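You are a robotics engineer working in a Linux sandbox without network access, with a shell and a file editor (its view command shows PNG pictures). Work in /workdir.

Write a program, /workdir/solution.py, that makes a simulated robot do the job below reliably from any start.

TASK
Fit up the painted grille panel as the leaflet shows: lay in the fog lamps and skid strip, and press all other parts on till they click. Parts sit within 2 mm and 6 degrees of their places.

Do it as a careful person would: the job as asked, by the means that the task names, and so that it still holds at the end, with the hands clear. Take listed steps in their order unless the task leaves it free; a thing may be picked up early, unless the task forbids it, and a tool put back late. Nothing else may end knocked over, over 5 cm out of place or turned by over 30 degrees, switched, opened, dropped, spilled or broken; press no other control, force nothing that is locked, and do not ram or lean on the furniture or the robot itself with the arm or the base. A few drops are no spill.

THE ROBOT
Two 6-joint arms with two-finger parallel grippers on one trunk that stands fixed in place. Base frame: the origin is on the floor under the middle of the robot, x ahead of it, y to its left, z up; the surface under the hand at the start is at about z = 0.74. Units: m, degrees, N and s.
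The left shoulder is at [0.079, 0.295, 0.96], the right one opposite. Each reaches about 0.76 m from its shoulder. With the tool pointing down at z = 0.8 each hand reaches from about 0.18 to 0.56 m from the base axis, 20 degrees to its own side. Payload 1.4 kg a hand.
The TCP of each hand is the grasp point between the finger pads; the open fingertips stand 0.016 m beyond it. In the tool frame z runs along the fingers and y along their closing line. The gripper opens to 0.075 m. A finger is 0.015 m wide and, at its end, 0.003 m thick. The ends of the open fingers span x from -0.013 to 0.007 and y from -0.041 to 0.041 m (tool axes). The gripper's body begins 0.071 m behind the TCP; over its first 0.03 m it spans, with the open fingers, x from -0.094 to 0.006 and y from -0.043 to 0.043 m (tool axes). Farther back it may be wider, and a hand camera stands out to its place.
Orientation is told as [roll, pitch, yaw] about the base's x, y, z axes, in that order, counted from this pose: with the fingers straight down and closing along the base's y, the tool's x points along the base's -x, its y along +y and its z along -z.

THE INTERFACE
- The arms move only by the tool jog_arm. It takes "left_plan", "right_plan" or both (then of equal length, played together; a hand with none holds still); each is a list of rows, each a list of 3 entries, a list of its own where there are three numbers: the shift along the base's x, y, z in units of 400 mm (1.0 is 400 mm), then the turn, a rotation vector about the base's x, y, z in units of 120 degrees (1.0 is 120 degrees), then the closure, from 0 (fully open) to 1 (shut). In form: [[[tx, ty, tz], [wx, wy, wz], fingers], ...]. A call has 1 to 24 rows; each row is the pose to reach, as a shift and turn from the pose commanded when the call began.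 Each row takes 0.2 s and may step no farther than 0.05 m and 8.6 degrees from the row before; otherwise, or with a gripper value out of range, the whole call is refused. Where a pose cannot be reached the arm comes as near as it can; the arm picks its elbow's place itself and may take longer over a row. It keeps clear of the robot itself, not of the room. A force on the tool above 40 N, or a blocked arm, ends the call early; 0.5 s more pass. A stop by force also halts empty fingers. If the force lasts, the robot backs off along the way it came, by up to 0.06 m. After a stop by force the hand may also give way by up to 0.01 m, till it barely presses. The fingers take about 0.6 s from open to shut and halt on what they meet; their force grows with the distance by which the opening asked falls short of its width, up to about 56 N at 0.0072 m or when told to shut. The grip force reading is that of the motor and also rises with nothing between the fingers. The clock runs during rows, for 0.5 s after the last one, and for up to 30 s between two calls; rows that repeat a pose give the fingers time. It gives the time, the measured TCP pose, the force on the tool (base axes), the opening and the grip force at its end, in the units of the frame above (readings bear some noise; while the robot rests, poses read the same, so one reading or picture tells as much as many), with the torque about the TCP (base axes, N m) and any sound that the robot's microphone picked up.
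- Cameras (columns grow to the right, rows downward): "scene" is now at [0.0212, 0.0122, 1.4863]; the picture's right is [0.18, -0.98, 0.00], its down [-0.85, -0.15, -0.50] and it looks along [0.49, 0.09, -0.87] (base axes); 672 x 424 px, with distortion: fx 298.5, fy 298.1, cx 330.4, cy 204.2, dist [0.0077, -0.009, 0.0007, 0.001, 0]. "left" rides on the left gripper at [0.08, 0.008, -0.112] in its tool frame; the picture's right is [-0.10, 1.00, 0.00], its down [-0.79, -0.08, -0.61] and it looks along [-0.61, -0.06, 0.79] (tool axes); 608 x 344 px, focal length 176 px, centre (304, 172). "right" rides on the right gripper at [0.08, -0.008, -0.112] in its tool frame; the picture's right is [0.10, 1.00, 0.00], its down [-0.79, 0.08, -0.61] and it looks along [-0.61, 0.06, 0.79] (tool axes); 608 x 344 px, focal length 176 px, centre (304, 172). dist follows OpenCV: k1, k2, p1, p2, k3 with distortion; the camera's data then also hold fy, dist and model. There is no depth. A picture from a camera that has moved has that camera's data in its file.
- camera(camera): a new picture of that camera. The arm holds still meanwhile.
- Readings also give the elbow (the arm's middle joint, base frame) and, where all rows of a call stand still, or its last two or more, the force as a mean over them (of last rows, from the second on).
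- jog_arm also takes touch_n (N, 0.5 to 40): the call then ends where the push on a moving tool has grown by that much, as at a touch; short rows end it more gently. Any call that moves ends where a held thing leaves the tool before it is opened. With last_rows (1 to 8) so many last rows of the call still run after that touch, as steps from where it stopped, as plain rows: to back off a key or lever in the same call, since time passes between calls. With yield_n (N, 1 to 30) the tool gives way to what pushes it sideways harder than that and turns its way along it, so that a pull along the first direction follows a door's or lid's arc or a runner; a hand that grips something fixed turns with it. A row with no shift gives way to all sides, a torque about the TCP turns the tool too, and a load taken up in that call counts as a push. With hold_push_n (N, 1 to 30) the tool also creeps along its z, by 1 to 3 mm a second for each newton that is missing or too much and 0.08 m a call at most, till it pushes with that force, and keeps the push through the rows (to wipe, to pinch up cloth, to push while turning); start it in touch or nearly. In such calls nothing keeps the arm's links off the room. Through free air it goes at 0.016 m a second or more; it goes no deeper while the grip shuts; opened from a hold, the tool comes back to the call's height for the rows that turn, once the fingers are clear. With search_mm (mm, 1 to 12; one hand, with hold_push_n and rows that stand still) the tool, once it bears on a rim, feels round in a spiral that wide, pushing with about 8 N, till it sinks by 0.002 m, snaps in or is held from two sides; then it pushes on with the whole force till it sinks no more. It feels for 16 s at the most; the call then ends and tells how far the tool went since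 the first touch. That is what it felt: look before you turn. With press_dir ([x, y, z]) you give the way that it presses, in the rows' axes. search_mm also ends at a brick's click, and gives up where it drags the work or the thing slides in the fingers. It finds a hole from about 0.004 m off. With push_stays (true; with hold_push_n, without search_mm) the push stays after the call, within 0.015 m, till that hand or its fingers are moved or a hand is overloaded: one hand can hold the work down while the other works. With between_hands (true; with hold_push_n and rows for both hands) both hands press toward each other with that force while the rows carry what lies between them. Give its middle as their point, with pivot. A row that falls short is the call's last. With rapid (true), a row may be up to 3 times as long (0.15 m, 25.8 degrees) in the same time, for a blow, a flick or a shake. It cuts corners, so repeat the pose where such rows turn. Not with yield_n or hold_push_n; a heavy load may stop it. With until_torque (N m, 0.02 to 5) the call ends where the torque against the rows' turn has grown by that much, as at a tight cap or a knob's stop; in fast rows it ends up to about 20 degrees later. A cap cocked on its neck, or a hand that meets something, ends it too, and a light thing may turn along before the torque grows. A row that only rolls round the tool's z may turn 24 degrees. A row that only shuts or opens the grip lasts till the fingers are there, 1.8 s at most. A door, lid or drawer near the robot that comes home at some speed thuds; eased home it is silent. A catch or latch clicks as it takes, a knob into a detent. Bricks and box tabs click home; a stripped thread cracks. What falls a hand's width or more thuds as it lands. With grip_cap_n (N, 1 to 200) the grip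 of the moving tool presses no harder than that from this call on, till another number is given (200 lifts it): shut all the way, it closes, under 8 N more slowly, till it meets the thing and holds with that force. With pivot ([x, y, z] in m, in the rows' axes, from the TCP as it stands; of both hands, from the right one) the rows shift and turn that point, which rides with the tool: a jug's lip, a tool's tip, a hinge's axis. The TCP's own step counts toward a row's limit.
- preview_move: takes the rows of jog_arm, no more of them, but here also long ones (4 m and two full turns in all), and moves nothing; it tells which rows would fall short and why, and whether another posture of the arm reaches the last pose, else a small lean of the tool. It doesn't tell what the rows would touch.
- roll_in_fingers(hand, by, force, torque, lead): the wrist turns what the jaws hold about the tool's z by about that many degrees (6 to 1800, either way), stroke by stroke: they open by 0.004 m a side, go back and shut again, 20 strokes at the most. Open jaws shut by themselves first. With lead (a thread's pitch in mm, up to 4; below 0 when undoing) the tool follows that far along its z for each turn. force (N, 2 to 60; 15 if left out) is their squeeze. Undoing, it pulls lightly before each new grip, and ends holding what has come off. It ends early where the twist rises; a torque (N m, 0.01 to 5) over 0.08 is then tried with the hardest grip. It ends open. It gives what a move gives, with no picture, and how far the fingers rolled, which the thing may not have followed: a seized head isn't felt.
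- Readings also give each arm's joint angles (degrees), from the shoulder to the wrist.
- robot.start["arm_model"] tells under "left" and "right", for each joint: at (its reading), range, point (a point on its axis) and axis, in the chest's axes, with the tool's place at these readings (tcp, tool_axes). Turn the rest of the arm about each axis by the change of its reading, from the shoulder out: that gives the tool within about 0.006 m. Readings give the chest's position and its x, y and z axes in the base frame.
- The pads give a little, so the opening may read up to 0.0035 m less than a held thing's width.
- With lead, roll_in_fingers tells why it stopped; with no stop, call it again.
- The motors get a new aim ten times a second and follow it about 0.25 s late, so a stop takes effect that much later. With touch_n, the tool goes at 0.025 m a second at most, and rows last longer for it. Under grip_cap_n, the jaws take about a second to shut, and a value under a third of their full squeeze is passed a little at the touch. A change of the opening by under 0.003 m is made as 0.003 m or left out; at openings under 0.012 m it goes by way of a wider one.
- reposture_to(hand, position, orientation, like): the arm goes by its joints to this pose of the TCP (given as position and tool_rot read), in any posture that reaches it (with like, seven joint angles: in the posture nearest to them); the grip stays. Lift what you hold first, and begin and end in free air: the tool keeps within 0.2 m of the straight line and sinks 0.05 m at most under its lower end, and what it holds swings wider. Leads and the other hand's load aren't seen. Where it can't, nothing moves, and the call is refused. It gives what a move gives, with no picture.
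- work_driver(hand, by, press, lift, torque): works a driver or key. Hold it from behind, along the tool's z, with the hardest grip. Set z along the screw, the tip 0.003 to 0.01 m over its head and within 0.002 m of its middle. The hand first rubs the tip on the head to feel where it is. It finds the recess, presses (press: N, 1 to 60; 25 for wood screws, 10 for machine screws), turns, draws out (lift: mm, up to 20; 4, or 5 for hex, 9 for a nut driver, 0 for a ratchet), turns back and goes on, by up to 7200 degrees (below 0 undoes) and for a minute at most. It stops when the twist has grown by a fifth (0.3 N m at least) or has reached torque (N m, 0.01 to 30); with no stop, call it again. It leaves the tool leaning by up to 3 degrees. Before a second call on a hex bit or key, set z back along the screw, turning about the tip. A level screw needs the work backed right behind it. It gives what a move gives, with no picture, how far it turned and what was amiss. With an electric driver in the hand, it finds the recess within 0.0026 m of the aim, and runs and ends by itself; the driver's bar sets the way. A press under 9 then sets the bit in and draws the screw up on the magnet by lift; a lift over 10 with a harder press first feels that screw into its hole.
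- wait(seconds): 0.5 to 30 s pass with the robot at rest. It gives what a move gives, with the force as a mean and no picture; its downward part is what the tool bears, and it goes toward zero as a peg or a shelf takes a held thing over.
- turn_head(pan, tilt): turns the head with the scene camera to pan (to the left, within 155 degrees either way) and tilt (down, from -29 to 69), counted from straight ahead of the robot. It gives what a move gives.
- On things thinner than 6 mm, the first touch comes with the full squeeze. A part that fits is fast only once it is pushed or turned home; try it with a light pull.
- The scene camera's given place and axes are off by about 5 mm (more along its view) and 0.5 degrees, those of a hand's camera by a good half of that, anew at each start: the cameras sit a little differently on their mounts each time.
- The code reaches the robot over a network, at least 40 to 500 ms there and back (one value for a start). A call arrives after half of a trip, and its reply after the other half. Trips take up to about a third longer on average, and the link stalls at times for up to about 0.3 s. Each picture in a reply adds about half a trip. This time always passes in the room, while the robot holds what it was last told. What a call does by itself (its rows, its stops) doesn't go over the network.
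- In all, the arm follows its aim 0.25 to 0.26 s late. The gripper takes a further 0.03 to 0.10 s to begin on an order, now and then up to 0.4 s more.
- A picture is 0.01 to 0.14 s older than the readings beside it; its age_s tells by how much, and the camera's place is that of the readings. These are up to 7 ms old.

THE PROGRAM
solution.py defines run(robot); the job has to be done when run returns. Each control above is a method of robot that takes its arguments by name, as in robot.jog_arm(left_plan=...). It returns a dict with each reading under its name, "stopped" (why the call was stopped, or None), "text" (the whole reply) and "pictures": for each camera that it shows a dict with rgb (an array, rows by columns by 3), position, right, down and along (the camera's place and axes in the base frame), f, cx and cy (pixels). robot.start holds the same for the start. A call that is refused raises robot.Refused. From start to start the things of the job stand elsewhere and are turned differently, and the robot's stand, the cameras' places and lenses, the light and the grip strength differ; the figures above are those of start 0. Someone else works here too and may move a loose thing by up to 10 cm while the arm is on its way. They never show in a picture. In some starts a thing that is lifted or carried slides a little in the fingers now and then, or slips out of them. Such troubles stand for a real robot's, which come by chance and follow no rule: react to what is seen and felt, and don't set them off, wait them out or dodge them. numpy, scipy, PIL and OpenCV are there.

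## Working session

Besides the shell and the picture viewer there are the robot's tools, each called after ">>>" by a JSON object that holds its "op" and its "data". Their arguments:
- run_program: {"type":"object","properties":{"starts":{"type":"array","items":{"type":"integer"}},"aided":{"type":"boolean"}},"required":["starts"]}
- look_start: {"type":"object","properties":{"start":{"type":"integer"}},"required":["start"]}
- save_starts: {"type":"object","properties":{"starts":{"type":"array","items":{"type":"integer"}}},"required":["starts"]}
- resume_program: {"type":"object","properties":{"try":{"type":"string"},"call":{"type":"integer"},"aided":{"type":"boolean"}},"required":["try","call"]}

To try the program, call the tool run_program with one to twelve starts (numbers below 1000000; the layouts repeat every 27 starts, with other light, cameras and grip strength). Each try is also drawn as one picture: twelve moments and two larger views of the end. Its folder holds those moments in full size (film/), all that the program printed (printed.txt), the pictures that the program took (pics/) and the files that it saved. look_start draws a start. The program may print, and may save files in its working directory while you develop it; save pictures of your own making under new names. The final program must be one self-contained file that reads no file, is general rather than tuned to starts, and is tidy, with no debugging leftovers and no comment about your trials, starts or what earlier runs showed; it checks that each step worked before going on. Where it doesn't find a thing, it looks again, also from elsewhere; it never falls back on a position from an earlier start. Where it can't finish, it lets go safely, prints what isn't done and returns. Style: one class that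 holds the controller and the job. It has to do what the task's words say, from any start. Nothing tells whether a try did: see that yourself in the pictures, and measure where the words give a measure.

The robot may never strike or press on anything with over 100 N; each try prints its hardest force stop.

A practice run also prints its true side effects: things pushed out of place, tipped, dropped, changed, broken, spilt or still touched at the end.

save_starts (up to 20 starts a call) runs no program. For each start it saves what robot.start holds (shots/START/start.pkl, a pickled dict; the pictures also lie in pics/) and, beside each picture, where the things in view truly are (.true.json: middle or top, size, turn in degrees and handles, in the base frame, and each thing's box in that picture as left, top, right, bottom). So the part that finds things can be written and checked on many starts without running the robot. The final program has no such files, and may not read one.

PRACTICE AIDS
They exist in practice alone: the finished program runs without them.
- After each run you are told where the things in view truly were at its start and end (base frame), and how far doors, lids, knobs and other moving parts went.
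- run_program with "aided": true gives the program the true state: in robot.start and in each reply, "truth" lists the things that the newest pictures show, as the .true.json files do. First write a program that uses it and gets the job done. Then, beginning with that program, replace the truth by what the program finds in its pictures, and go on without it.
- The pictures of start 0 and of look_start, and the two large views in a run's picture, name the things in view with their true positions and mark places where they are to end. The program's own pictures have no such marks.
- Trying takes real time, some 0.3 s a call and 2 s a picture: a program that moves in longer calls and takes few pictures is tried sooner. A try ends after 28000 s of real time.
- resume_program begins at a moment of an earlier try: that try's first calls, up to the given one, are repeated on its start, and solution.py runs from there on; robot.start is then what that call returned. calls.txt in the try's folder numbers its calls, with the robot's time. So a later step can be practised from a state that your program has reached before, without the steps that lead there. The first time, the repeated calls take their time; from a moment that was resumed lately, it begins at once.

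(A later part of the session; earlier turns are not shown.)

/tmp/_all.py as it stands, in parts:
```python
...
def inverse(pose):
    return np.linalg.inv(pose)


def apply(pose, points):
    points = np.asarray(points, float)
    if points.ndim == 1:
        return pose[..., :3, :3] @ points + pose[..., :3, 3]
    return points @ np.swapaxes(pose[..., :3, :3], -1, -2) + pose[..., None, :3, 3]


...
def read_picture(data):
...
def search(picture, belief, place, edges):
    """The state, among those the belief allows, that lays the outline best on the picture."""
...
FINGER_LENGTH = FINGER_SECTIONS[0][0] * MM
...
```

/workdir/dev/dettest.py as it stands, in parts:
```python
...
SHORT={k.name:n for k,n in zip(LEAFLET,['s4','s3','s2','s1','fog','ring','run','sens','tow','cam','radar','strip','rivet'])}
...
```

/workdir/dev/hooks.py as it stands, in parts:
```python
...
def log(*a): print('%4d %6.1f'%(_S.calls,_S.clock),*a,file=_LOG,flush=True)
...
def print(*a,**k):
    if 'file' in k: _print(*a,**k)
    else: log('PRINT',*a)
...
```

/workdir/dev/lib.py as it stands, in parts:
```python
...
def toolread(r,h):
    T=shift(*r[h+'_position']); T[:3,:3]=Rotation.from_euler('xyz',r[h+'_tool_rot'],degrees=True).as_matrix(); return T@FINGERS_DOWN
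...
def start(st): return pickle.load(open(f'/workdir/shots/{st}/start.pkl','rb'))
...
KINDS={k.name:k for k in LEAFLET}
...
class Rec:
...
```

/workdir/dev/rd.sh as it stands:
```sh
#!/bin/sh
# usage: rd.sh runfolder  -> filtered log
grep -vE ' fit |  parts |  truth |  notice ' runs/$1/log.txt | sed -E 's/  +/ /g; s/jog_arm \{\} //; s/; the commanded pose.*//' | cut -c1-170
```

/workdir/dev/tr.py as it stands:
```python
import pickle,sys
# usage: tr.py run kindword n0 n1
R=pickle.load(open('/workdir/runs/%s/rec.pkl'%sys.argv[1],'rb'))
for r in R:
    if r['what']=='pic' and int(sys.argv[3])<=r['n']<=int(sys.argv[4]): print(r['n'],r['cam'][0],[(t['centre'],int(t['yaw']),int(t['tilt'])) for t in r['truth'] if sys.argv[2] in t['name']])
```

```bash
cd /workdir && cat > dev/ln.sh <<'E'
#!/bin/sh
# usage: ln.sh run from to (call numbers)
/workdir/dev/rd.sh $1 | awk -v a=$2 -v b=$3 '$1>=a && $1<=b' | sed -E 's/^ *([0-9]+) [0-9.]+ /\1 /; s/\[ /[/g; s/ \]/]/g; s/true-ref/T/'
E
chmod +x dev/ln.sh; dev/ln.sh 017_start14 30 135; echo; dev/ln.sh 017_start23 30 152; python3 dev/tr.py 017_start14 longest 19 28;  python3 dev/tr.py 017_start23 "short " 33 42
```

```text
39 PLAN s4 left cost 14 at [297. 138.] [0 -36 -79] -> [0 -36 -84] w12 seat #14 T [-2. -0. 0.] yaw -79 tilt 0
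41 sight #15 [9.2 0.2 18.2 -0.6 0.1 -0.1] T [-1.7 1. 0.] yaw -79 tilt 0
44 sight #16 [-3.9 0.6 -3.8 -0.3 0.2 0.7] T [-1.6 1. 0.] yaw -79 tilt 0
50 picked #17 gap 11.0 grip [-0.2 0. -0.9 -0.1 0. -0.4] T [-1.2 1. 0.2] yaw -79 tilt 0
53 #18 at [-1.9 0.1 21.1 -0.4 0.1 -0.1] Fz -1 T [-2.1 3.5 22.] yaw -85 tilt 0
55 #19 at [-0.6 1. 14.6 0.1 0. -0.] Fz -1 T [-1.1 2.5 16.] yaw -85 tilt 0
57 #20 at [2.2 -0.3 0.5 -0.4 -0.4 0.2] Fz 6 T [-2.1 -0.5 1.] yaw -84 tilt 0
58 inserted s4
72 press s4 left L12/-0 [11, 18, 24, 27, 29, 32, 5] NOCLICK
73 PRINT Trouble: the longest chrome slat didn't click.
87 press s4 left L20/0 [11, 17, 22, 26, 29, 34, 6] NOCLICK
88 PRINT Trouble: the longest chrome slat didn't click.
101 press s4 left L24/-0 [11, 19, 22, 27, 31, 5] NOCLICK
102 PRINT Trouble: the longest chrome slat didn't click.
116 press s4 left L24/-0 [11, 18, 23, 26, 29, 32, 5] NOCLICK
117 PRINT Trouble: the longest chrome slat didn't click.
128 F [0.2, -0.9, 18.7] w 0.0 heard: snap
129 press s4 left L24/-0 [11, 19, 2] ok
132 PLAN s3 left cost 9 at [252. 100.5] [0 -24 -84] -> [0 -24 -84] w12 seat #26 T [-2. 0.5 0.] yaw -84 tilt 0
134 sight #27 [7.3 0.4 19.5 -0. -0.2 -0.] T [-1.7 1.2 -0.] yaw -84 tilt 0

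35 PLAN s4 right cost 20 at [262.5 145.5] [0 -36 85] -> [0 -36 87] w12 seat #14 T [8.5 -3.5 0.] yaw -95 tilt 0
37 sight #15 [11.1 -2.1 16.7 -0. 0.1 -0.2] T [7.7 -4.8 -0.] yaw -95 tilt 0
40 sight #16 [-3.2 -0.8 -4.5 0.2 -0.2 -0.1] T [7.6 -4.7 0.] yaw -95 tilt 0
48 picked #17 gap 10.9 grip [-2.4 0.2 -1. -0. -0.3 -0.1] T [8.9 -5. 0.3] yaw -95 tilt 0
51 #18 at [-0.6 1.1 20.1 -0.2 0.6 0.2] Fz -1 T [8.1 -5.9 21.] yaw -93 tilt 1
53 #19 at [-1.9 -0. 10.1 0.2 0.1 -0.2] Fz 1 T [9.1 -6.9 11.] yaw -94 tilt 0
55 #20 at [0.5 0.6 0.6 0.1 -0.5 0.2] Fz 4 T [8.1 -3.9 1.] yaw -93 tilt 1
56 inserted s4
73 F [1.2, -0.3, 26.0] w 0.0 heard: snap
74 press s4 left L24/-1 [11, 19, 23, 26, 7] ok
80 PLAN s3 right cost 14 at [498. -217.5] [0 -24 -4] -> [0 -24 87] w12 seat #22 T [8. -4.5 0.] yaw 176 tilt 0
82 sight #23 [7. -1.3 18.4 0.2 0.3 -0.1] T [7.2 -4.2 -0.] yaw 176 tilt 0
85 sight #24 [-1.5 4.4 -5.7 -0.8 0.1 -0.2] T [7.4 -4.3 0.] yaw 176 tilt 0
93 picked #25 gap 11.2 grip [0.3 0. 0.6 0. -0.6 0.] T [7.6 -3.9 0.5] yaw 176 tilt 1
95 #26 at [-3.6 0.3 21.1 0.5 0.4 -0.2] Fz -0 T [8. -7.4 22.] yaw -93 tilt 1
97 #27 at [-1.4 1.4 7.6 0.5 0.4 -0.1] Fz 0 T [7. -5.4 8.] yaw -93 tilt 1
99 #28 at [-0.1 0.4 0.2 -0. -0. 0.3] Fz 4 T [8. -4.4 1.] yaw -93 tilt 0
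100 inserted s3
115 F [0.8, -0.1, 33.2] w 0.0 heard: snap
116 press s3 right L20/0 [11, 19, 24, 28, 29, 33, 4] ok
119 PLAN s2 right cost 7 at [276. -99.] [0 -24 87] -> [0 -24 87] w12 seat #30 T [8. -3. 0.] yaw -93 tilt 0
121 sight #31 [4.5 -1.1 16.5 0.1 0.1 -0.3] T [7.8 -4.1 0.] yaw -93 tilt 0
124 sight #32 [-1.6 -0.7 -5.9 0.2 -0. -0.2] T [7.9 -3.9 0.] yaw -93 tilt 0
129 picked #33 gap 10.9 grip [0.3 0. 0. 0. 0.1 -0.2] T [8.3 -4.7 0.6] yaw -93 tilt 0
131 #34 at [-0.2 -0.7 21.6 -0.1 -0.2 -0.1] Fz -1 T [9. -5.8 22.] yaw -93 tilt 0
133 #35 at [-1.7 1.7 9.1 0.5 0.3 -0.1] Fz -0 T [7. -7.8 10.] yaw -93 tilt 1
135 #36 at [1.9 -0.7 2.1 0.4 -0.9 -0.5] Fz 6 T [9. -4.8 4.] yaw -94 tilt 2
136 inserted s2
149 press s2 right L20/0 [12, 19, 23, 26, 30, 34, 5] NOCLICK
150 PRINT Trouble: the short chrome slat didn't click.
19 l [([0.569, 0.019, 0.795], -85, 0)]
20 l [([0.568, 0.016, 0.78], -84, 0)]
21 l [([0.568, 0.016, 0.78], -85, 0)]
22 l [([0.568, 0.016, 0.78], -85, 0)]
23 l [([0.568, 0.016, 0.78], -85, 0)]
24 l [([0.568, 0.016, 0.78], -85, 0)]
25 l [([0.568, 0.016, 0.78], -85, 0)]
26 l [([0.568, 0.016, 0.779], -85, 0)]
27 l [([0.568, 0.016, 0.779], -85, 0)]
28 l [([0.568, 0.016, 0.779], -85, 0)]
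33 r [([0.285, -0.102, 0.748], -93, 0)]
34 r [([0.517, 0.024, 0.801], -93, 0)]
35 r [([0.515, 0.022, 0.789], -93, 1)]
36 r [([0.517, 0.025, 0.783], -94, 2)]
37 r [([0.517, 0.025, 0.783], -94, 3)]
38 r [([0.518, 0.025, 0.783], -94, 3)]
39 r [([0.518, 0.025, 0.783], -94, 3)]
40 r [([0.518, 0.025, 0.783], -95, 3)]
41 l [([0.518, 0.025, 0.783], -95, 3)]
42 l [([0.519, 0.025, 0.783], -96, 3)]
```

```bash
cd /workdir && cat > dev/presses.py <<'E'
exec(open('/workdir/dev/dettest.py').read())
import re
LONG={v:k for k,v in SHORT.items()}
rows=[]
for d in sorted(glob.glob('/workdir/runs/%s_*'%sys.argv[1])):
    R=Rec(d.split('/')[-1]); st=int(d.split('start')[1]); r=start(st%27); n=0
    P=[e for e in R.R if e['what']=='notice'][0]['panel']
    for l in open(d+'/log.txt'):
        m=re.search(r'#(\d+) fit',l)
        if m: n=int(m[1])
        m=re.search(r' press (\w+) (\w+) (\S+) \[(.*)\] (\w+)',l)
        if m and re.match(sys.argv[2],m[1]):
            f=[f for f in R.fits if f['n']==n][0]; h=m[2]; mount=inverse(toolread(r,h))@read_picture(r['pictures'][h]).pose
            tip=apply(inverse(P)@inverse(f['T'])@inverse(mount),[0,0,FINGER_LENGTH]); k=KINDS[LONG[m[1]]]
            e=min((tip-s[:3,3] for s in k.seats),key=norm)
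            rows.append((abs(e[0]),'%d %s %s u%.0f F%s%s'%(st,m[1],m[3].split('/')[0],e[0]*1e3,m[4].split(', ')[-2],'' if m[5]=='ok' else ' NO')))
print(' | '.join(t for _,t in sorted(rows)))
E
OMP_NUM_THREADS=1 python3 dev/presses.py 017 's[1-4]'; dev/ln.sh 017_start24 350 432
```

```text
24 s1 L0 u-0 F17 | 8 s1 L0 u-0 F18 | 15 s3 L20 u0 F18 | 23 s2 L24 u0 F34 NO | 8 s2 L0 u-1 F18 | 15 s1 L1 u-1 F17 | 24 s4 L24 u-1 F18 | 17 s1 L0 u1 F19 | 20 s1 L20 u1 F18 | 14 s2 L20 u1 F18 | 15 s4 L24 u-1 F18 | 19 s3 L1 u-1 F17 | 15 s2 L0 u1 F17 | 21 s4 L20 u1 F18 | 11 s4 L24 u-1 F18 | 11 s2 L1 u-2 F17 | 21 s2 L0 u3 F19 | 25 s2 L0 u3 F17 | 8 s3 L16 u3 F18 | 25 s3 L0 u-3 F17 | 19 s2 L0 u-4 F16 | 21 s1 L0 u4 F17 | 25 s4 L0 u-4 F17 | 17 s3 L20 u4 F17 | 8 s4 L24 u5 F19 | 21 s3 L0 u5 F17 | 24 s3 L8 u-5 F19 | 23 s2 L12 u6 F34 NO | 4 s1 L12 u6 F11 | 14 s1 L4 u9 F17 | 20 s2 L25 u23 F17 | 23 s2 L20 u24 F34 NO | 14 s3 L20 u-32 F17 | 4 s2 L8 u35 F11 | 17 s4 L21 u-36 F18 | 4 s3 L12 u39 F14 | 14 s4 L24 u-40 F19 | 23 s2 L20 u51 F31 NO | 23 s2 L12 u57 F32 NO | 23 s2 L8 u58 F32 NO | 20 s3 L25 u60 F33 | 23 s3 L20 u64 F33 | 20 s4 L24 u69 F23 | 14 s4 L12 u-72 F32 NO | 23 s4 L24 u-76 F26 | 14 s4 L24 u-77 F31 NO | 14 s4 L20 u-77 F34 NO | 14 s4 L24 u-78 F32 NO | 4 s4 L24 u78 F31
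350 #98 at [-0.3 0.8 4.8 -0. -0.3 0.] Fz 4 T [-0.7 6.2 7.] yaw 97 tilt 9
352 #99 at [-0.8 0.8 4.8 0. -0.1 0.1] Fz 4 T [-0.7 7.2 7.] yaw 97 tilt 9
354 #100 at [0.5 0.7 4.6 -0.1 -0.2 -0.3] Fz 2 T [-0.7 6.2 6.] yaw 97 tilt 9
356 #101 at [-0.4 0.8 4.7 0.1 -0.4 0.2] Fz 3 T [-0.7 6.2 6.] yaw 97 tilt 9
358 #102 at [0. 0.6 4.4 -0.1 0. -0.1] Fz 5 T [-0.7 6.2 6.] yaw 97 tilt 9
360 #103 at [-0.5 0.7 4.4 -0.2 -0.1 -0.] Fz 4 T [-0.7 7.2 6.] yaw 97 tilt 9
362 #104 at [-0.9 0.4 4.1 -0.4 -0.3 0.3] Fz 6 T [-0.7 7.2 6.] yaw 97 tilt 9
364 #105 at [2.7 5. 6.7 0.7 -0.8 0.1] Fz 5 T [4.3 5.2 9.] yaw 97 tilt 10
366 #106 at [-2. 0.6 4.2 0.4 -0.1 0.1] Fz 4 T [-0.7 8.2 6.] yaw 97 tilt 10
368 #107 at [1.1 0.5 4.4 0.3 -0.4 0.3] Fz 3 T [-0.7 5.2 6.] yaw 97 tilt 9
370 #108 at [1.8 0.4 4. 0.2 -0.4 -0.5] Fz 3 T [-0.7 5.2 6.] yaw 97 tilt 9
371 inserted run
389 press run right L34/1 [12, 20, 24, 25, 8] NOCLICK
390 PRINT Trouble: the running lamp didn't click.
402 press run right L37/-1 [12, 20, 24, 25, 1] NOCLICK
403 PRINT Trouble: the running lamp didn't click.
414 press run right L37/0 [12, 19, 24, 27, 7] NOCLICK
415 PRINT Trouble: the running lamp didn't click.
423 F [-0.7, -0.8, 18.9] w 0.0 heard: snap
424 press run right L37/-0 [12, 19, 2] ok
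430 PLAN sens left cost 30 at [633. 43.5] [0 -40 5] -> [0 -40 -99] w22 seat #113 T [0. 5.5 -0.5] yaw -141 tilt 0
```

```bash
cd /workdir && wc src/*.py && ls dev
```

```text
  178  1037  7705 src/a_core.py
  139  1087  8447 src/b_shapes.py
  181  1157  9672 src/c_vision.py
  248  1931 14455 src/d_plan.py
  186  1280 10396 src/e_finding.py
  508  2862 26504 src/f_job.py
    7    14   148 src/z_run.py
 1447  9368 77327 total
alltruth.py
base0.py
build.sh
cal.pkl
cal0.pkl
cal1.pkl
cal7.pkl
calcam.py
calib.py
calib2.py
calib3.py
core.py
depths.py
detall.py
dettest.py
dips.py
e1.py
e2.py
e3.py
e4.py
e5.py
e6.py
e7.py
e8.py
e9.py
ed.py
fitfing.py
fitparts.py
fitshape.py
fitviews.py
full.py
hooks.py
kin.py
kinlib.py
layouts.pkl
lib.py
ln.sh
meas.pkl
mont.py
moves.py
oldcal.py
panel0.py
panels.pkl
pics.py
plantest.py
presses.py
rd.sh
rs.sh
seated.py
seefit.py
seepanel.py
slides.py
stack.py
tr.py
vis0.py
```

```bash
cd /workdir && cat src/f_job.py
```

```text
PARKED = {"left": shift(0.12, 0.56, 1.0) @ turn("z", 70 * DEG) @ FINGERS_DOWN,
          "right": shift(0.12, -0.56, 1.0) @ turn("z", -70 * DEG) @ FINGERS_DOWN}
HEAD_TURNS = [(0, 60), (-12, 55), (12, 64)]
EMPTY_GAP = 2 * MM


class GrilleFitter:
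    """The controller and the job. A step that fails raises RuntimeError and is tried again from a fresh look."""

    def __init__(self, robot):
        self.robot = robot
        self.arms = [SimpleNamespace(name=name, belief=new_belief(STATE_SIGMA), joints=np.zeros(6), play=0.0, moves=0,
                                     opening=WIDEST, held=None, parked=False) for name in SHOULDER]
        self.ground, self.table = np.zeros(MAP_SIZE, np.float32), np.zeros(MAP_SIZE, bool)
        self.unseen, self.room = np.ones(MAP_SIZE), make_room([], self.ground, self.table, [])
        self.panel, self.head_error, self.attempt = None, None, ("head", shift())
        self.sightings, self.loose, self.fitted, self.blocks, self.failures, self.clicks = [], [], [], [], [], 0
        self.note(robot.start)
        for arm in self.arms:
            arm.belief.mean[GIVE], arm.command = GIVE_MEAN, arm.reading
            arm.mount = inverse(arm.reading) @ read_picture(robot.start["pictures"][arm.name]).pose

    # Moving

    def call(self, control, **arguments):
        """Uses one of the robot's controls, and counts the parts that are heard to click home or come off."""
        try:
            reply = getattr(self.robot, control)(**arguments)
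        except self.robot.Refused as refusal:
            raise RuntimeError(f"{control} was refused ({refusal})") from None
        self.clicks += len(re.findall(r"\bsnap\b", reply["text"])) - len(re.findall(r"\bpop\b", reply["text"]))
        return reply

    def note(self, reply):
        for arm in self.arms:
            reading = shift(*reply[arm.name + "_position"])
            reading[:3, :3] = Rotation.from_euler("xyz", reply[arm.name + "_tool_rot"], degrees=True).as_matrix()
            self.follow(arm, reading @ FINGERS_DOWN)
            arm.gap, arm.force = reply[arm.name + "_gripper_width"], np.array(reply[arm.name + "_wrist_force"])

    def follow(self, arm, reading):
        joints = backward(inverse(SHOULDER[arm.name]) @ reading)
        step = joints - arm.joints
        arm.reading, arm.joints, arm.play = reading, joints, np.clip(arm.play - step[0] / GIVE_MEAN[0], -1, 1)
        keep = np.exp(-norm(step) / 0.6 - min(10 * norm(step), 0.03))
        stretched = 1 + max(50 - joints[2] / DEG, 0) / 8
        loosen(arm.belief, LOCAL, LOCAL_SIGMA * stretched * np.sqrt(1 - keep**2), keep)

    def tool(self, arm, states=None):
        return true_tool(arm, arm.belief.mean if states is None else states, arm.joints)

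    def jog(self, arm, goals, speed):
        """Commands a list of poses; raises if the arm is stopped on the way."""
        poses = [arm.command]
        for goal in goals:
            step = to_vector(inverse(poses[-1]) @ goal)
            count = int(max(5 * norm(step[:3]) / speed, norm(step[3:]) / (8 * DEG))) + 1
            poses += list(poses[-1] @ to_pose(np.outer(np.arange(1, count + 1) / count, step)))
        for first in range(1, len(poses), 24):
            batch = np.array(poses[first:first + 24])
            rows = [[(step[:3] / 0.4).tolist(), (step[3:] / DEG / 120).tolist(), float(max(1 - arm.opening / WIDEST, 0))]
                    for step in difference(batch, arm.command)]
            reply = self.call("jog_arm", **{arm.name + "_plan": rows})
            self.note(reply)
            arm.parked, arm.command = False, batch[-1]
            if reply["stopped"] or "out of reach" in reply["text"]:
                arm.command, arm.moves = arm.reading, 0
                raise RuntimeError(f"the {arm.name} arm was held up ({reply['stopped'] or 'out of reach'})")

    def steer(self, arm, waypoints, speed):
        """Goes through joint readings, leading each joint by its friction. Returns how far off the tool ends."""
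        lead = np.clip(backward(inverse(SHOULDER[arm.name]) @ arm.command) - arm.joints, -FRICTION, FRICTION)
        waypoints, commands = np.clip(waypoints, JOINT_LOW, JOINT_HIGH), []
        for last, joints in zip([arm.joints, *waypoints], waypoints):
            sliding = FRICTION * np.sign(joints - last)
            lead = sliding + (lead - sliding) * np.exp(-np.abs(joints - last) / (0.15 * DEG))
            commands.append(SHOULDER[arm.name] @ forward(joints + lead))
        self.jog(arm, commands + commands[-1:] * 2, speed)
        return difference(arm.reading, SHOULDER[arm.name] @ forward(waypoints[-1]))

    def go(self, arm, *tools, speed=0.06):
        """Takes the tool along straight lines through poses in the room. Returns how far off it ends."""
        route = [self.tool(arm)]
        for tool in tools:
            step = to_vector(inverse(route[-1]) @ tool)
            count = int(6 * norm(step[:3]) / speed) + 1
            route += list(route[-1] @ to_pose(np.outer(np.arange(1, count + 1) / count, step)))
        return self.steer(arm, joints_for(arm, np.array(route[1:])), 0.2)[:3]

    def settle(self, arm, tool, tolerance):
        """Goes to a pose more exactly than friction allows in one move."""
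        lead = np.zeros(3)
        for _ in range(5):
            error = self.go(arm, shift(*lead) @ tool) + lead
            if norm(error) < tolerance:
                break
            lead -= 0.6 * np.clip(error, -4 * MM, 4 * MM)

    def set_jaws(self, arm, opening):
        arm.opening = opening
        self.jog(arm, [arm.command] * 5, 0.2)

    def rise(self, arm, height):
        self.go(arm, shift(z=height) @ self.tool(arm))

    def touch_down(self, arm, tool):
        """Lowers the tool a little past a pose, and farther if need be, until something bears it."""
        for beyond in (6 * MM, 11 * MM, 17 * MM, 24 * MM):
            if self.go(arm, shift(z=-beyond) @ tool, speed=0.04)[2] > 3.2 * MM:
                return
        raise RuntimeError(f"the {arm.name} hand met nothing on its way down")

    def press(self, arm):
        """Bears straight down, harder each time, until there is a click. Then eases off the same way."""
        rest, clicks = arm.joints, self.clicks
        give = yielding(rest)
        most = 0.21 / norm((forward(rest - give) - forward(rest))[:3, 3])
        for force in np.unique(np.minimum([12, 19, 24, 28, 31, 34], most)):
            aim = arm.joints - force * give
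            self.jog(arm, [SHOULDER[arm.name] @ forward(aim)] * 3, 0.08)
            if self.clicks > clicks or norm(arm.force) > 30:
                break
        self.jog(arm, SHOULDER[arm.name] @ forward(np.linspace(aim, rest, 5)), 0.12)

    def travel(self, arm, tool):
        for other in self.arms:
            if other is not arm:
                self.park(other)
        self.attempt = arm.name, tool
        self.cross(arm, joints_for(arm, tool))

    def park(self, arm):
        if not arm.parked:
            self.cross(arm, backward(inverse(SHOULDER[arm.name]) @ PARKED[arm.name]))
            arm.parked = True

    def cross(self, arm, goal):
        """Up, across and down to a posture, drawing the arm in or out if something tall stands in the way."""
        count = int(np.abs((goal - arm.joints) * [1.5, 1, 1, 1, 1, 1]).max() / (6 * DEG)) + 2
        direct = true_tool(arm, arm.belief.mean, np.linspace(arm.joints, goal, count))
        points = np.vstack([finger_points(arm.gap), finger_points(arm.opening), HAND_POINTS])
        if arm.held:
            points = np.vstack([points, apply(self.in_hand(arm), arm.held.kind.shape.points[::5])])
        inward = unit((SHOULDER[arm.name] - direct)[:, :2, 3]) * np.minimum(3 * np.sin(np.linspace(0, np.pi, count)), 1)[:, None]
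        routes = []
        for pull in (0, -0.04, 0.04, -0.08, 0.08, -0.14, 0.14, 0.2) if count > 3 else (0,):
            route = shift(*(pull * inward).T) @ direct
            level = (route[:, 2, 3] - clearance(self.room.coarse, apply(route, points))).max() + 0.02
            route[:, 2, 3] = np.maximum(route[:, 2, 3], min(level, 0.87))
            cramped = np.maximum(0.015 - platform_gap(apply(route, points)), 0).sum()
            blocked = (clearance(self.room.coarse, apply(route, points)) < 0).sum()
            routes.append((abs(pull) + 20 * cramped + blocked, route))
        joints = joints_for(arm, min(routes, key=lambda entry: entry[0])[1])
        error = self.steer(arm, np.vstack([joints[:1], joints, joints[-1:], goal]), 0.12 if arm.held else 0.22)
        # The robot doesn't tell which pose it was last commanded; moves through free air show it.
        arm.moves += 1
        arm.command = nudged(arm.command, arm.command[:3, 3], error / min(arm.moves, 6))

    # Seeing

    def take_picture(self, camera):
        return read_picture(self.call("camera", camera=camera)["pictures"][camera])

    def hand_bodies(self, arm):
        return [(FINGERS[side], shift(y=side * arm.gap / 2)) for side in FINGERS] + [(PALM, shift())]

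    def fixed_bodies(self):
        return [(PANEL, self.panel)] + bodies_of(self.fitted)

    def camera(self, arm, states):
        return self.tool(arm, states) @ arm.mount @ to_pose(states[..., MOUNT])

    def in_view(self, arm, leaving_out):
        """The bodies that may hide something from a hand's camera, in its frame."""
        if arm.held:
            arm.held.pose = self.part_pose(arm)
        parts = without(self.fitted + self.loose + [arm.held], [None, *leaving_out])
        return moved(inverse(self.camera(arm, arm.belief.mean)), moved(self.tool(arm), self.hand_bodies(arm)) + bodies_of(parts))

    def look(self, arm):
        """Takes a picture with a hand's camera and learns from the panel in it where the hand truly is."""
        picture = self.take_picture(arm.name)
        self.follow(arm, picture.pose @ inverse(arm.mount))
        marks = [part for part in self.fitted if WOOD not in part.kind.shape.colours]
        fit = trace(picture, arm.belief, lambda states: inverse(self.camera(arm, states)),
                    [(PANEL, self.panel)] + bodies_of(marks), self.in_view(arm, marks))
        picture.placed = fit.share > 0.6 and fit.length > 30 and fit.surprise < 3 + fit.length / 40
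        if picture.placed:
            arm.belief = fit
        picture.pose = self.camera(arm, arm.belief.mean)
        return picture

    def attend(self, arm, pose, about, sigma):
        """Starts a new estimate of the pose of a part: in the room or, if it is held, in the tool's frame."""
        arm.focus = pose, about
        loosen(arm.belief, PART, np.multiply(sigma, [MM, MM, MM, DEG, DEG, DEG]))

    def in_hand(self, arm, states=None):
        return nudged(*arm.focus, (arm.belief.mean if states is None else states)[..., PART])

    def part_pose(self, arm, states=None):
        return self.tool(arm, states) @ self.in_hand(arm, states) if arm.held else self.in_hand(arm, states)

    def sight(self, arm, part):
        """Learns from a new picture where the attended part is against the hand."""
        picture = self.look(arm)
        others = self.in_view(arm, [part]) + [(PANEL, inverse(picture.pose) @ self.panel)]
        fit = trace(picture, arm.belief, lambda states: inverse(self.camera(arm, states)) @ self.part_pose(arm, states),
                    [(part.kind.shape, shift())], others)
        if fit.share > 0.4 and fit.surprise < 8 * fit.share:
            arm.belief = fit
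        part.pose = self.part_pose(arm)

    def calibrate(self, arm):
        """Finds the hand's camera against its fingers, then the arm's errors from views of the panel."""
        side = np.sign(SHOULDER[arm.name][1, 3])
        centre = apply(self.panel, [-0.1 * side, -0.03, 0])
        centre[0] = min(centre[0], 0.45)
        bearing = heading(centre - SHOULDER[arm.name][:3, 3])
        self.travel(arm, shift(0.4, 0.42 * side, 0.86) @ turn("y", 10 * DEG) @ FINGERS_DOWN)
        for opening in (WIDEST, 0.025):
            self.set_jaws(arm, opening)
            fit = trace(self.take_picture(arm.name), arm.belief,
                        lambda states: inverse(arm.mount @ to_pose(states[..., MOUNT])), self.hand_bodies(arm), [])
            if fit.share > 0.5:
                arm.belief = fit
        arm.opening = WIDEST
        placed = 0
        for yaw, pitch, height in ((0, -10, 0.11), (70, -10, 0.08), (30, -32, 0.08), (-40, -5, 0.08), (0, 0, 0.13)):
            self.travel(arm, shift(*centre) @ shift(z=height) @ turn("z", bearing + side * yaw * DEG)
                        @ turn("y", pitch * DEG) @ FINGERS_DOWN)
            placed += self.look(arm).placed
            if placed == 4:
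                break
        if placed < 2:
            raise RuntimeError(f"the {arm.name} hand's camera doesn't find the panel")

    def take_stock(self, leaving_out=None):
        """Decides which sighting is which part, and maps all that may be in the way."""
        self.loose = identify(self.sightings, [kind for kind in LEAFLET for _ in self.open_seats(kind)])
        parts = self.loose + [matches[0] for matches in others_than(self.sightings, self.loose) if matches[0].worth > 0.3]
        bodies = self.fixed_bodies() + self.blocks + bodies_of(without(parts, [leaving_out]))
        self.room = make_room(bodies, self.ground, self.table, self.failures)

    def notice(self, picture, hiding=()):
        """Brings the sightings up to date with a picture."""
        view = lay_out(picture, [*self.fixed_bodies(), (PLATFORM, shift()), *hiding])
        found, view.bulky = find_things(view, [(kind, kind.tilt) for kind in LEAFLET if self.open_seats(kind)])
        self.sightings = merge_sightings(self.sightings, found, view)
        self.unseen[view.scanned] *= 0.04
        self.take_stock()
        return view

    def survey(self):
        """Looks over the table from the head, with both arms out of the way."""
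        for arm in self.arms:
            self.park(arm)
        pan, tilt = HEAD_TURNS[len(self.failures) % len(HEAD_TURNS)]
        self.call("turn_head", pan=pan, tilt=tilt)
        picture = self.take_picture("scene")
        if self.panel is None:
            self.panel, self.head_error = find_panel(picture)
        picture.pose, self.unseen = picture.pose @ self.head_error, np.ones(MAP_SIZE)
        view = self.notice(picture)
        self.blocks = find_block(view) or self.blocks
        self.ground, self.table = np.float32((TABLE_Z + 0.25) * view.bulky), ~grown(~view.table, 0.02)
        self.take_stock()

    def view_spots(self, spots, weights, arms, doubted=()):
        """Takes a hand's camera over some spots. Doubted parts count only if they are seen anew."""
        arm, tool = plan_view(arms, self.room, spots, weights)
        arm.opening = WIDEST
        self.take_stock()
        self.travel(arm, tool)
        self.sightings = others_than(self.sightings, doubted)
        return self.notice(self.look(arm), moved(self.tool(arm), self.hand_bodies(arm)))

    def missing(self, kind):
        """Whether a kind is still to be found. A slat's length is only sure once all slats are told apart."""
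        return any(self.open_seats(other) and not of_kind(self.loose, other) for other in (SLATS if kind in SLATS else [kind]))

    def look_for(self, kind):
        """Looks with the hands' cameras wherever the table has been seen least, until a part of a kind turns up."""
        spots = MAP_POINTS[::8, ::8]
        reach = np.min([norm(spots[..., :2] - shoulder[:2, 3]) for shoulder in SHOULDER.values()], 0)
        for _ in range(3 if of_kind(self.loose, kind) else 10):
            likely = (grown(self.table, 0.07) & (self.room.coarse < TABLE_Z + MM))[::8, ::8] & (reach < 0.73) & (spots[..., 0] > 0.16)
            self.view_spots(spots[likely], self.unseen[::8, ::8][likely], self.arms)
            if not self.missing(kind):
                return

    # Handling

    def choose(self, parts):
        """Plans the next carry for whichever of some like parts and whichever of their seats go together best."""
        options = []
        for part in parts:
            self.take_stock(part)
            options += [(plan_carry(self.arms, self.room, part, seat, direct=True), seat) for seat in self.open_seats(part.kind)]
        plan, seat = min(options, key=lambda option: (option[0].cost, option[0].reach))
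        self.take_stock(plan.part)
        return plan_carry(self.arms, self.room, plan.part, seat)

    def single_out(self, kind):
        """Finds a part of a kind, makes sure of it from close by, and returns the plan for it."""
        surveyed = False
        for _ in range(5):
            if self.missing(kind) and not surveyed:
                self.survey()
                surveyed = True
            if self.missing(kind):
                self.look_for(kind)
            if not of_kind(self.loose, kind):
                break
            plan = self.choose(of_kind(self.loose, kind))
            extent = np.array([max(kind.length, kind.width), kind.width, 0]) / 2 + 0.02
            spots = apply(shift(*middle(plan.part)[:2], TABLE_Z + 0.01) @ turn("z", heading(plan.part.pose[:, 0])),
                          [extent * (x, y, 0) for x in (-1, -0.5, 0, 0.5, 1) for y in (-1, 0, 1)])
            view = self.view_spots(spots, np.ones(len(spots)), [plan.arm] if plan.cost < 200 else self.arms, [plan.part])
            seen = [part for part in of_kind(self.loose, kind) if part.eye is view.eye]
            if seen:
                plan = self.choose([min(seen, key=lambda part: norm(middle(part) - middle(plan.part)))])
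                if np.isinf(plan.cost):
                    raise RuntimeError(f"the {kind.name} is out of reach")
                return plan
        raise RuntimeError(f"no {kind.name} is in sight")

    def hover(self, plan, height):
        """The pose over a part from which the fingers come down round it."""
        grasp = plan.part.pose @ plan.approach
        top = apply(plan.part.pose, plan.part.kind.shape.corners)[:, 2].max()
        return shift(z=top + height - lowest(grasp, fingertips(plan.arm.opening))) @ grasp

    def straddle(self, plan):
        """Lowers the open fingers round a part and, where the hand has room for it, feels the table with them."""
        arm, part, drift = plan.arm, plan.part, np.zeros(2)
        for _ in range(4):
            self.sight(arm, part)
            grasp, tips = part.pose @ plan.approach, fingertips(arm.gap)
            floor = shift(z=TABLE_Z - lowest(grasp, tips)) @ grasp
            self.settle(arm, shift(*-drift) @ self.hover(plan, 0.003), (arm.gap - plan.width) / 5)
            if clearance(self.room.coarse, apply(floor, HAND_POINTS)) < 4 * MM:
                return
            self.touch_down(arm, shift(*-drift) @ floor)
            if lowest(self.tool(arm), tips) < TABLE_Z + 8 * MM:
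                tip = tips[apply(self.tool(arm), tips)[:, 2].argmin()]
                arm.belief = adjust(arm.belief, lambda states: apply(self.tool(arm, states), tip)[:, 2:] - TABLE_Z - 0.2 * MM, 0.4 * MM)
                self.sight(arm, part)
                return
            drift += 0.5 * difference(self.tool(arm), grasp)[:2]
            self.go(arm, self.hover(plan, 0.008))
        raise RuntimeError(f"the fingers don't get round the {part.kind.name}")

    def pick(self, plan):
        arm, part, kind = plan.arm, plan.part, plan.part.kind
        grasp = part.pose @ plan.approach
        arm.opening = plan.width + next((spare for spare in (16 * MM, 12 * MM, 9 * MM) if clearance(
            self.room.fine, apply(shift(z=-0.01) @ grasp, finger_points(plan.width + spare + 4 * MM))) > 0), 6 * MM)
        self.take_stock()
        self.travel(arm, self.hover(plan, 0.011))
        yaw_doubt = 8 if part.tilt else 0.3 / kind.length if kind.length else 0
        self.attend(arm, part.pose, middle(part), [3.5, 3.5, 0, 0, 0, yaw_doubt])
        self.straddle(plan)
        self.settle(arm, part.pose @ plan.approach, 1.3 * MM)
        self.set_jaws(arm, 0)
        if arm.gap < EMPTY_GAP or abs(arm.gap + MM - plan.width) > (1.8 * MM if plan.seat is not None else 0.015):
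            raise RuntimeError(f"the fingers missed the {kind.name}")
        slip = to_vector(shift(*-PAD) @ inverse(self.tool(arm)) @ part.pose @ plan.approach @ shift(*PAD))
        arm.held, self.sightings = part, others_than(self.sightings, [part])
        self.take_stock()
        self.attend(arm, nudged(inverse(plan.grip), PAD, slip * [1, 0, 1, 0, 1, 0]), PAD, [0.8, 0.3, 0.3, 0.5, 0.7, 0.7])
        if plan.seat is not None:
            self.sight(arm, part)
        arm.taken_from = self.part_pose(arm)
        self.rise(arm, 0.015)

    def check_grip(self, arm):
        """Makes sure that the part is still held, and looks where the hand is."""
        if arm.gap < EMPTY_GAP:
            raise RuntimeError(f"the {arm.held.kind.name} slipped out of the fingers")
        self.look(arm)

    def holding_at(self, arm, pose, height=0.0):
        return shift(z=height) @ pose @ inverse(self.in_hand(arm))

    def let_go(self, arm):
        arm.held = None
        self.set_jaws(arm, arm.gap + 0.009)
        self.rise(arm, 0.035)

    def put_down(self, arm, pose):
        part = arm.held
        self.travel(arm, self.holding_at(arm, pose, 0.02))
        self.check_grip(arm)
        self.touch_down(arm, self.holding_at(arm, pose))
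        self.rise(arm, 0.5 * MM)
        part.pose = shift(*difference(self.part_pose(arm), pose)[:2]) @ pose
        self.let_go(arm)
        self.sightings.append([part])
        self.take_stock()

    def dip(self, arm, pose):
        """Lowers the held part toward a pose until it bears lightly on whatever is there."""
        kind = arm.held.kind
        heights = kind.stub + np.array([4, 3, -18 if kind in SLATS else -13]) * MM
        lift = max(heights[0] - difference(self.part_pose(arm), pose)[2], 0)
        self.go(arm, shift(z=lift) @ self.tool(arm), *[self.holding_at(arm, pose, height) for height in heights], speed=0.035)
        self.check_grip(arm)
        error = to_vector(inverse(pose) @ self.part_pose(arm))
        if kind is SKID_STRIP and 0.7 * MM < error[2] < 2.2 * MM:
            # One end is in the recess: slide it on till the other one drops in.
            self.go(arm, *[self.holding_at(arm, pose @ shift(x=np.sign(error[4]) * along), -7 * MM) for along in (0, 0.02, 0)])
            self.check_grip(arm)

    def insert(self, plan):
        """Dips the held part at its seat, and at points round it, until it sinks in."""
        arm, kind, clicks = plan.arm, plan.part.kind, self.clicks
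        self.travel(arm, self.holding_at(arm, plan.end, kind.stub + 0.016))
        self.check_grip(arm)
        self.go(arm, self.holding_at(arm, plan.end, kind.stub + 0.005))
        self.check_grip(arm)
        drift = 0.3 * difference(self.part_pose(arm), plan.end) * [1, 1, 0, 0, 0, 1]
        for dip in range(16):
            aim = plan.end @ shift(*kind.spread * dip**0.5 * turn("z", 2.4 * dip)[:2, 0])
            self.dip(arm, nudged(aim, aim[:3, 3], -drift))
            error = difference(self.part_pose(arm), aim)
            drift += 0.4 * error * [1, 1, 0, 0, 0, 1]
            if self.clicks > clicks or error[2] < (0.3 if kind is SKID_STRIP else 0.5) * kind.stub:
                self.go(arm, self.holding_at(arm, self.part_pose(arm), -error[2] - 2 * MM), speed=0.035)
                return
        raise RuntimeError(f"the {kind.name} doesn't go in")

    def click_due(self):
        return self.clicks < sum(len(part.kind.clips) > 0 for part in self.fitted)

    def push_home(self, part):
        """Presses a part that lies in its seat with the fingertips, unless it is fast or only to be laid in."""
        if self.click_due():
            opening = 0.047 if part.kind is LAMP_RING else 0.0
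            arm, tool = plan_press(self.arms, self.room, part, opening)
            arm.opening = opening
            self.travel(arm, shift(z=0.014) @ tool)
            self.look(arm)
            self.settle(arm, shift(z=0.009) @ tool, 2 * MM)
            self.touch_down(arm, tool)
            self.press(arm)
            self.rise(arm, 0.02)
        if self.click_due():
            raise RuntimeError(f"the {part.kind.name} didn't click")

    # The job

    def open_seats(self, kind):
        taken = [part.pose for part in of_kind(self.fitted, kind)]
        return [seat for seat in self.panel @ kind.seats if not any(np.allclose(seat, pose) for pose in taken)]

    def lay_in(self, kind):
        """Takes one part of a kind to a seat, putting it down for a better grip on the way if need be."""
        for _ in range(4):
            plan = self.single_out(kind)
            self.pick(plan)
            if plan.seat is not None:
                self.insert(plan)
                plan.part.pose, plan.arm.held = plan.seat, None
                self.fitted.append(plan.part)
                self.take_stock()
                return
            self.put_down(plan.arm, plan.end)
        raise RuntimeError(f"the {kind.name} can't be gripped as its seat needs")

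    def free_hands(self):
        for arm in self.arms:
            if arm.held and arm.gap > EMPTY_GAP:
                self.rise(arm, 0.03)
                self.put_down(arm, arm.taken_from)
            elif not arm.parked:
                self.let_go(arm)

    def persist(self, step, *arguments):
        """Does a step, trying again in another way after each mishap."""
        for attempt in range(6):
            try:
                if attempt:
                    self.free_hands()
                return step(*arguments)
            except RuntimeError as trouble:
                print(f"Trouble: {trouble}.")
                self.failures.append(self.attempt or ("head", shift()))
        raise RuntimeError("too many mishaps")

    def run(self):
        try:
            self.persist(self.survey)
            for arm in self.arms:
                self.persist(self.calibrate, arm)
            for kind in LEAFLET:
                for _ in kind.seats:
                    self.persist(self.lay_in, kind)
                    self.persist(self.free_hands)
                    self.persist(self.push_home, self.fitted[-1])
        except RuntimeError:
            self.persist(self.free_hands)
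            names = [kind.name for kind in LEAFLET for _ in kind.seats]
            print("Not done:", ", ".join(names[len(self.fitted) - self.click_due():]))
        for arm in self.arms:
            self.persist(self.park, arm)
```

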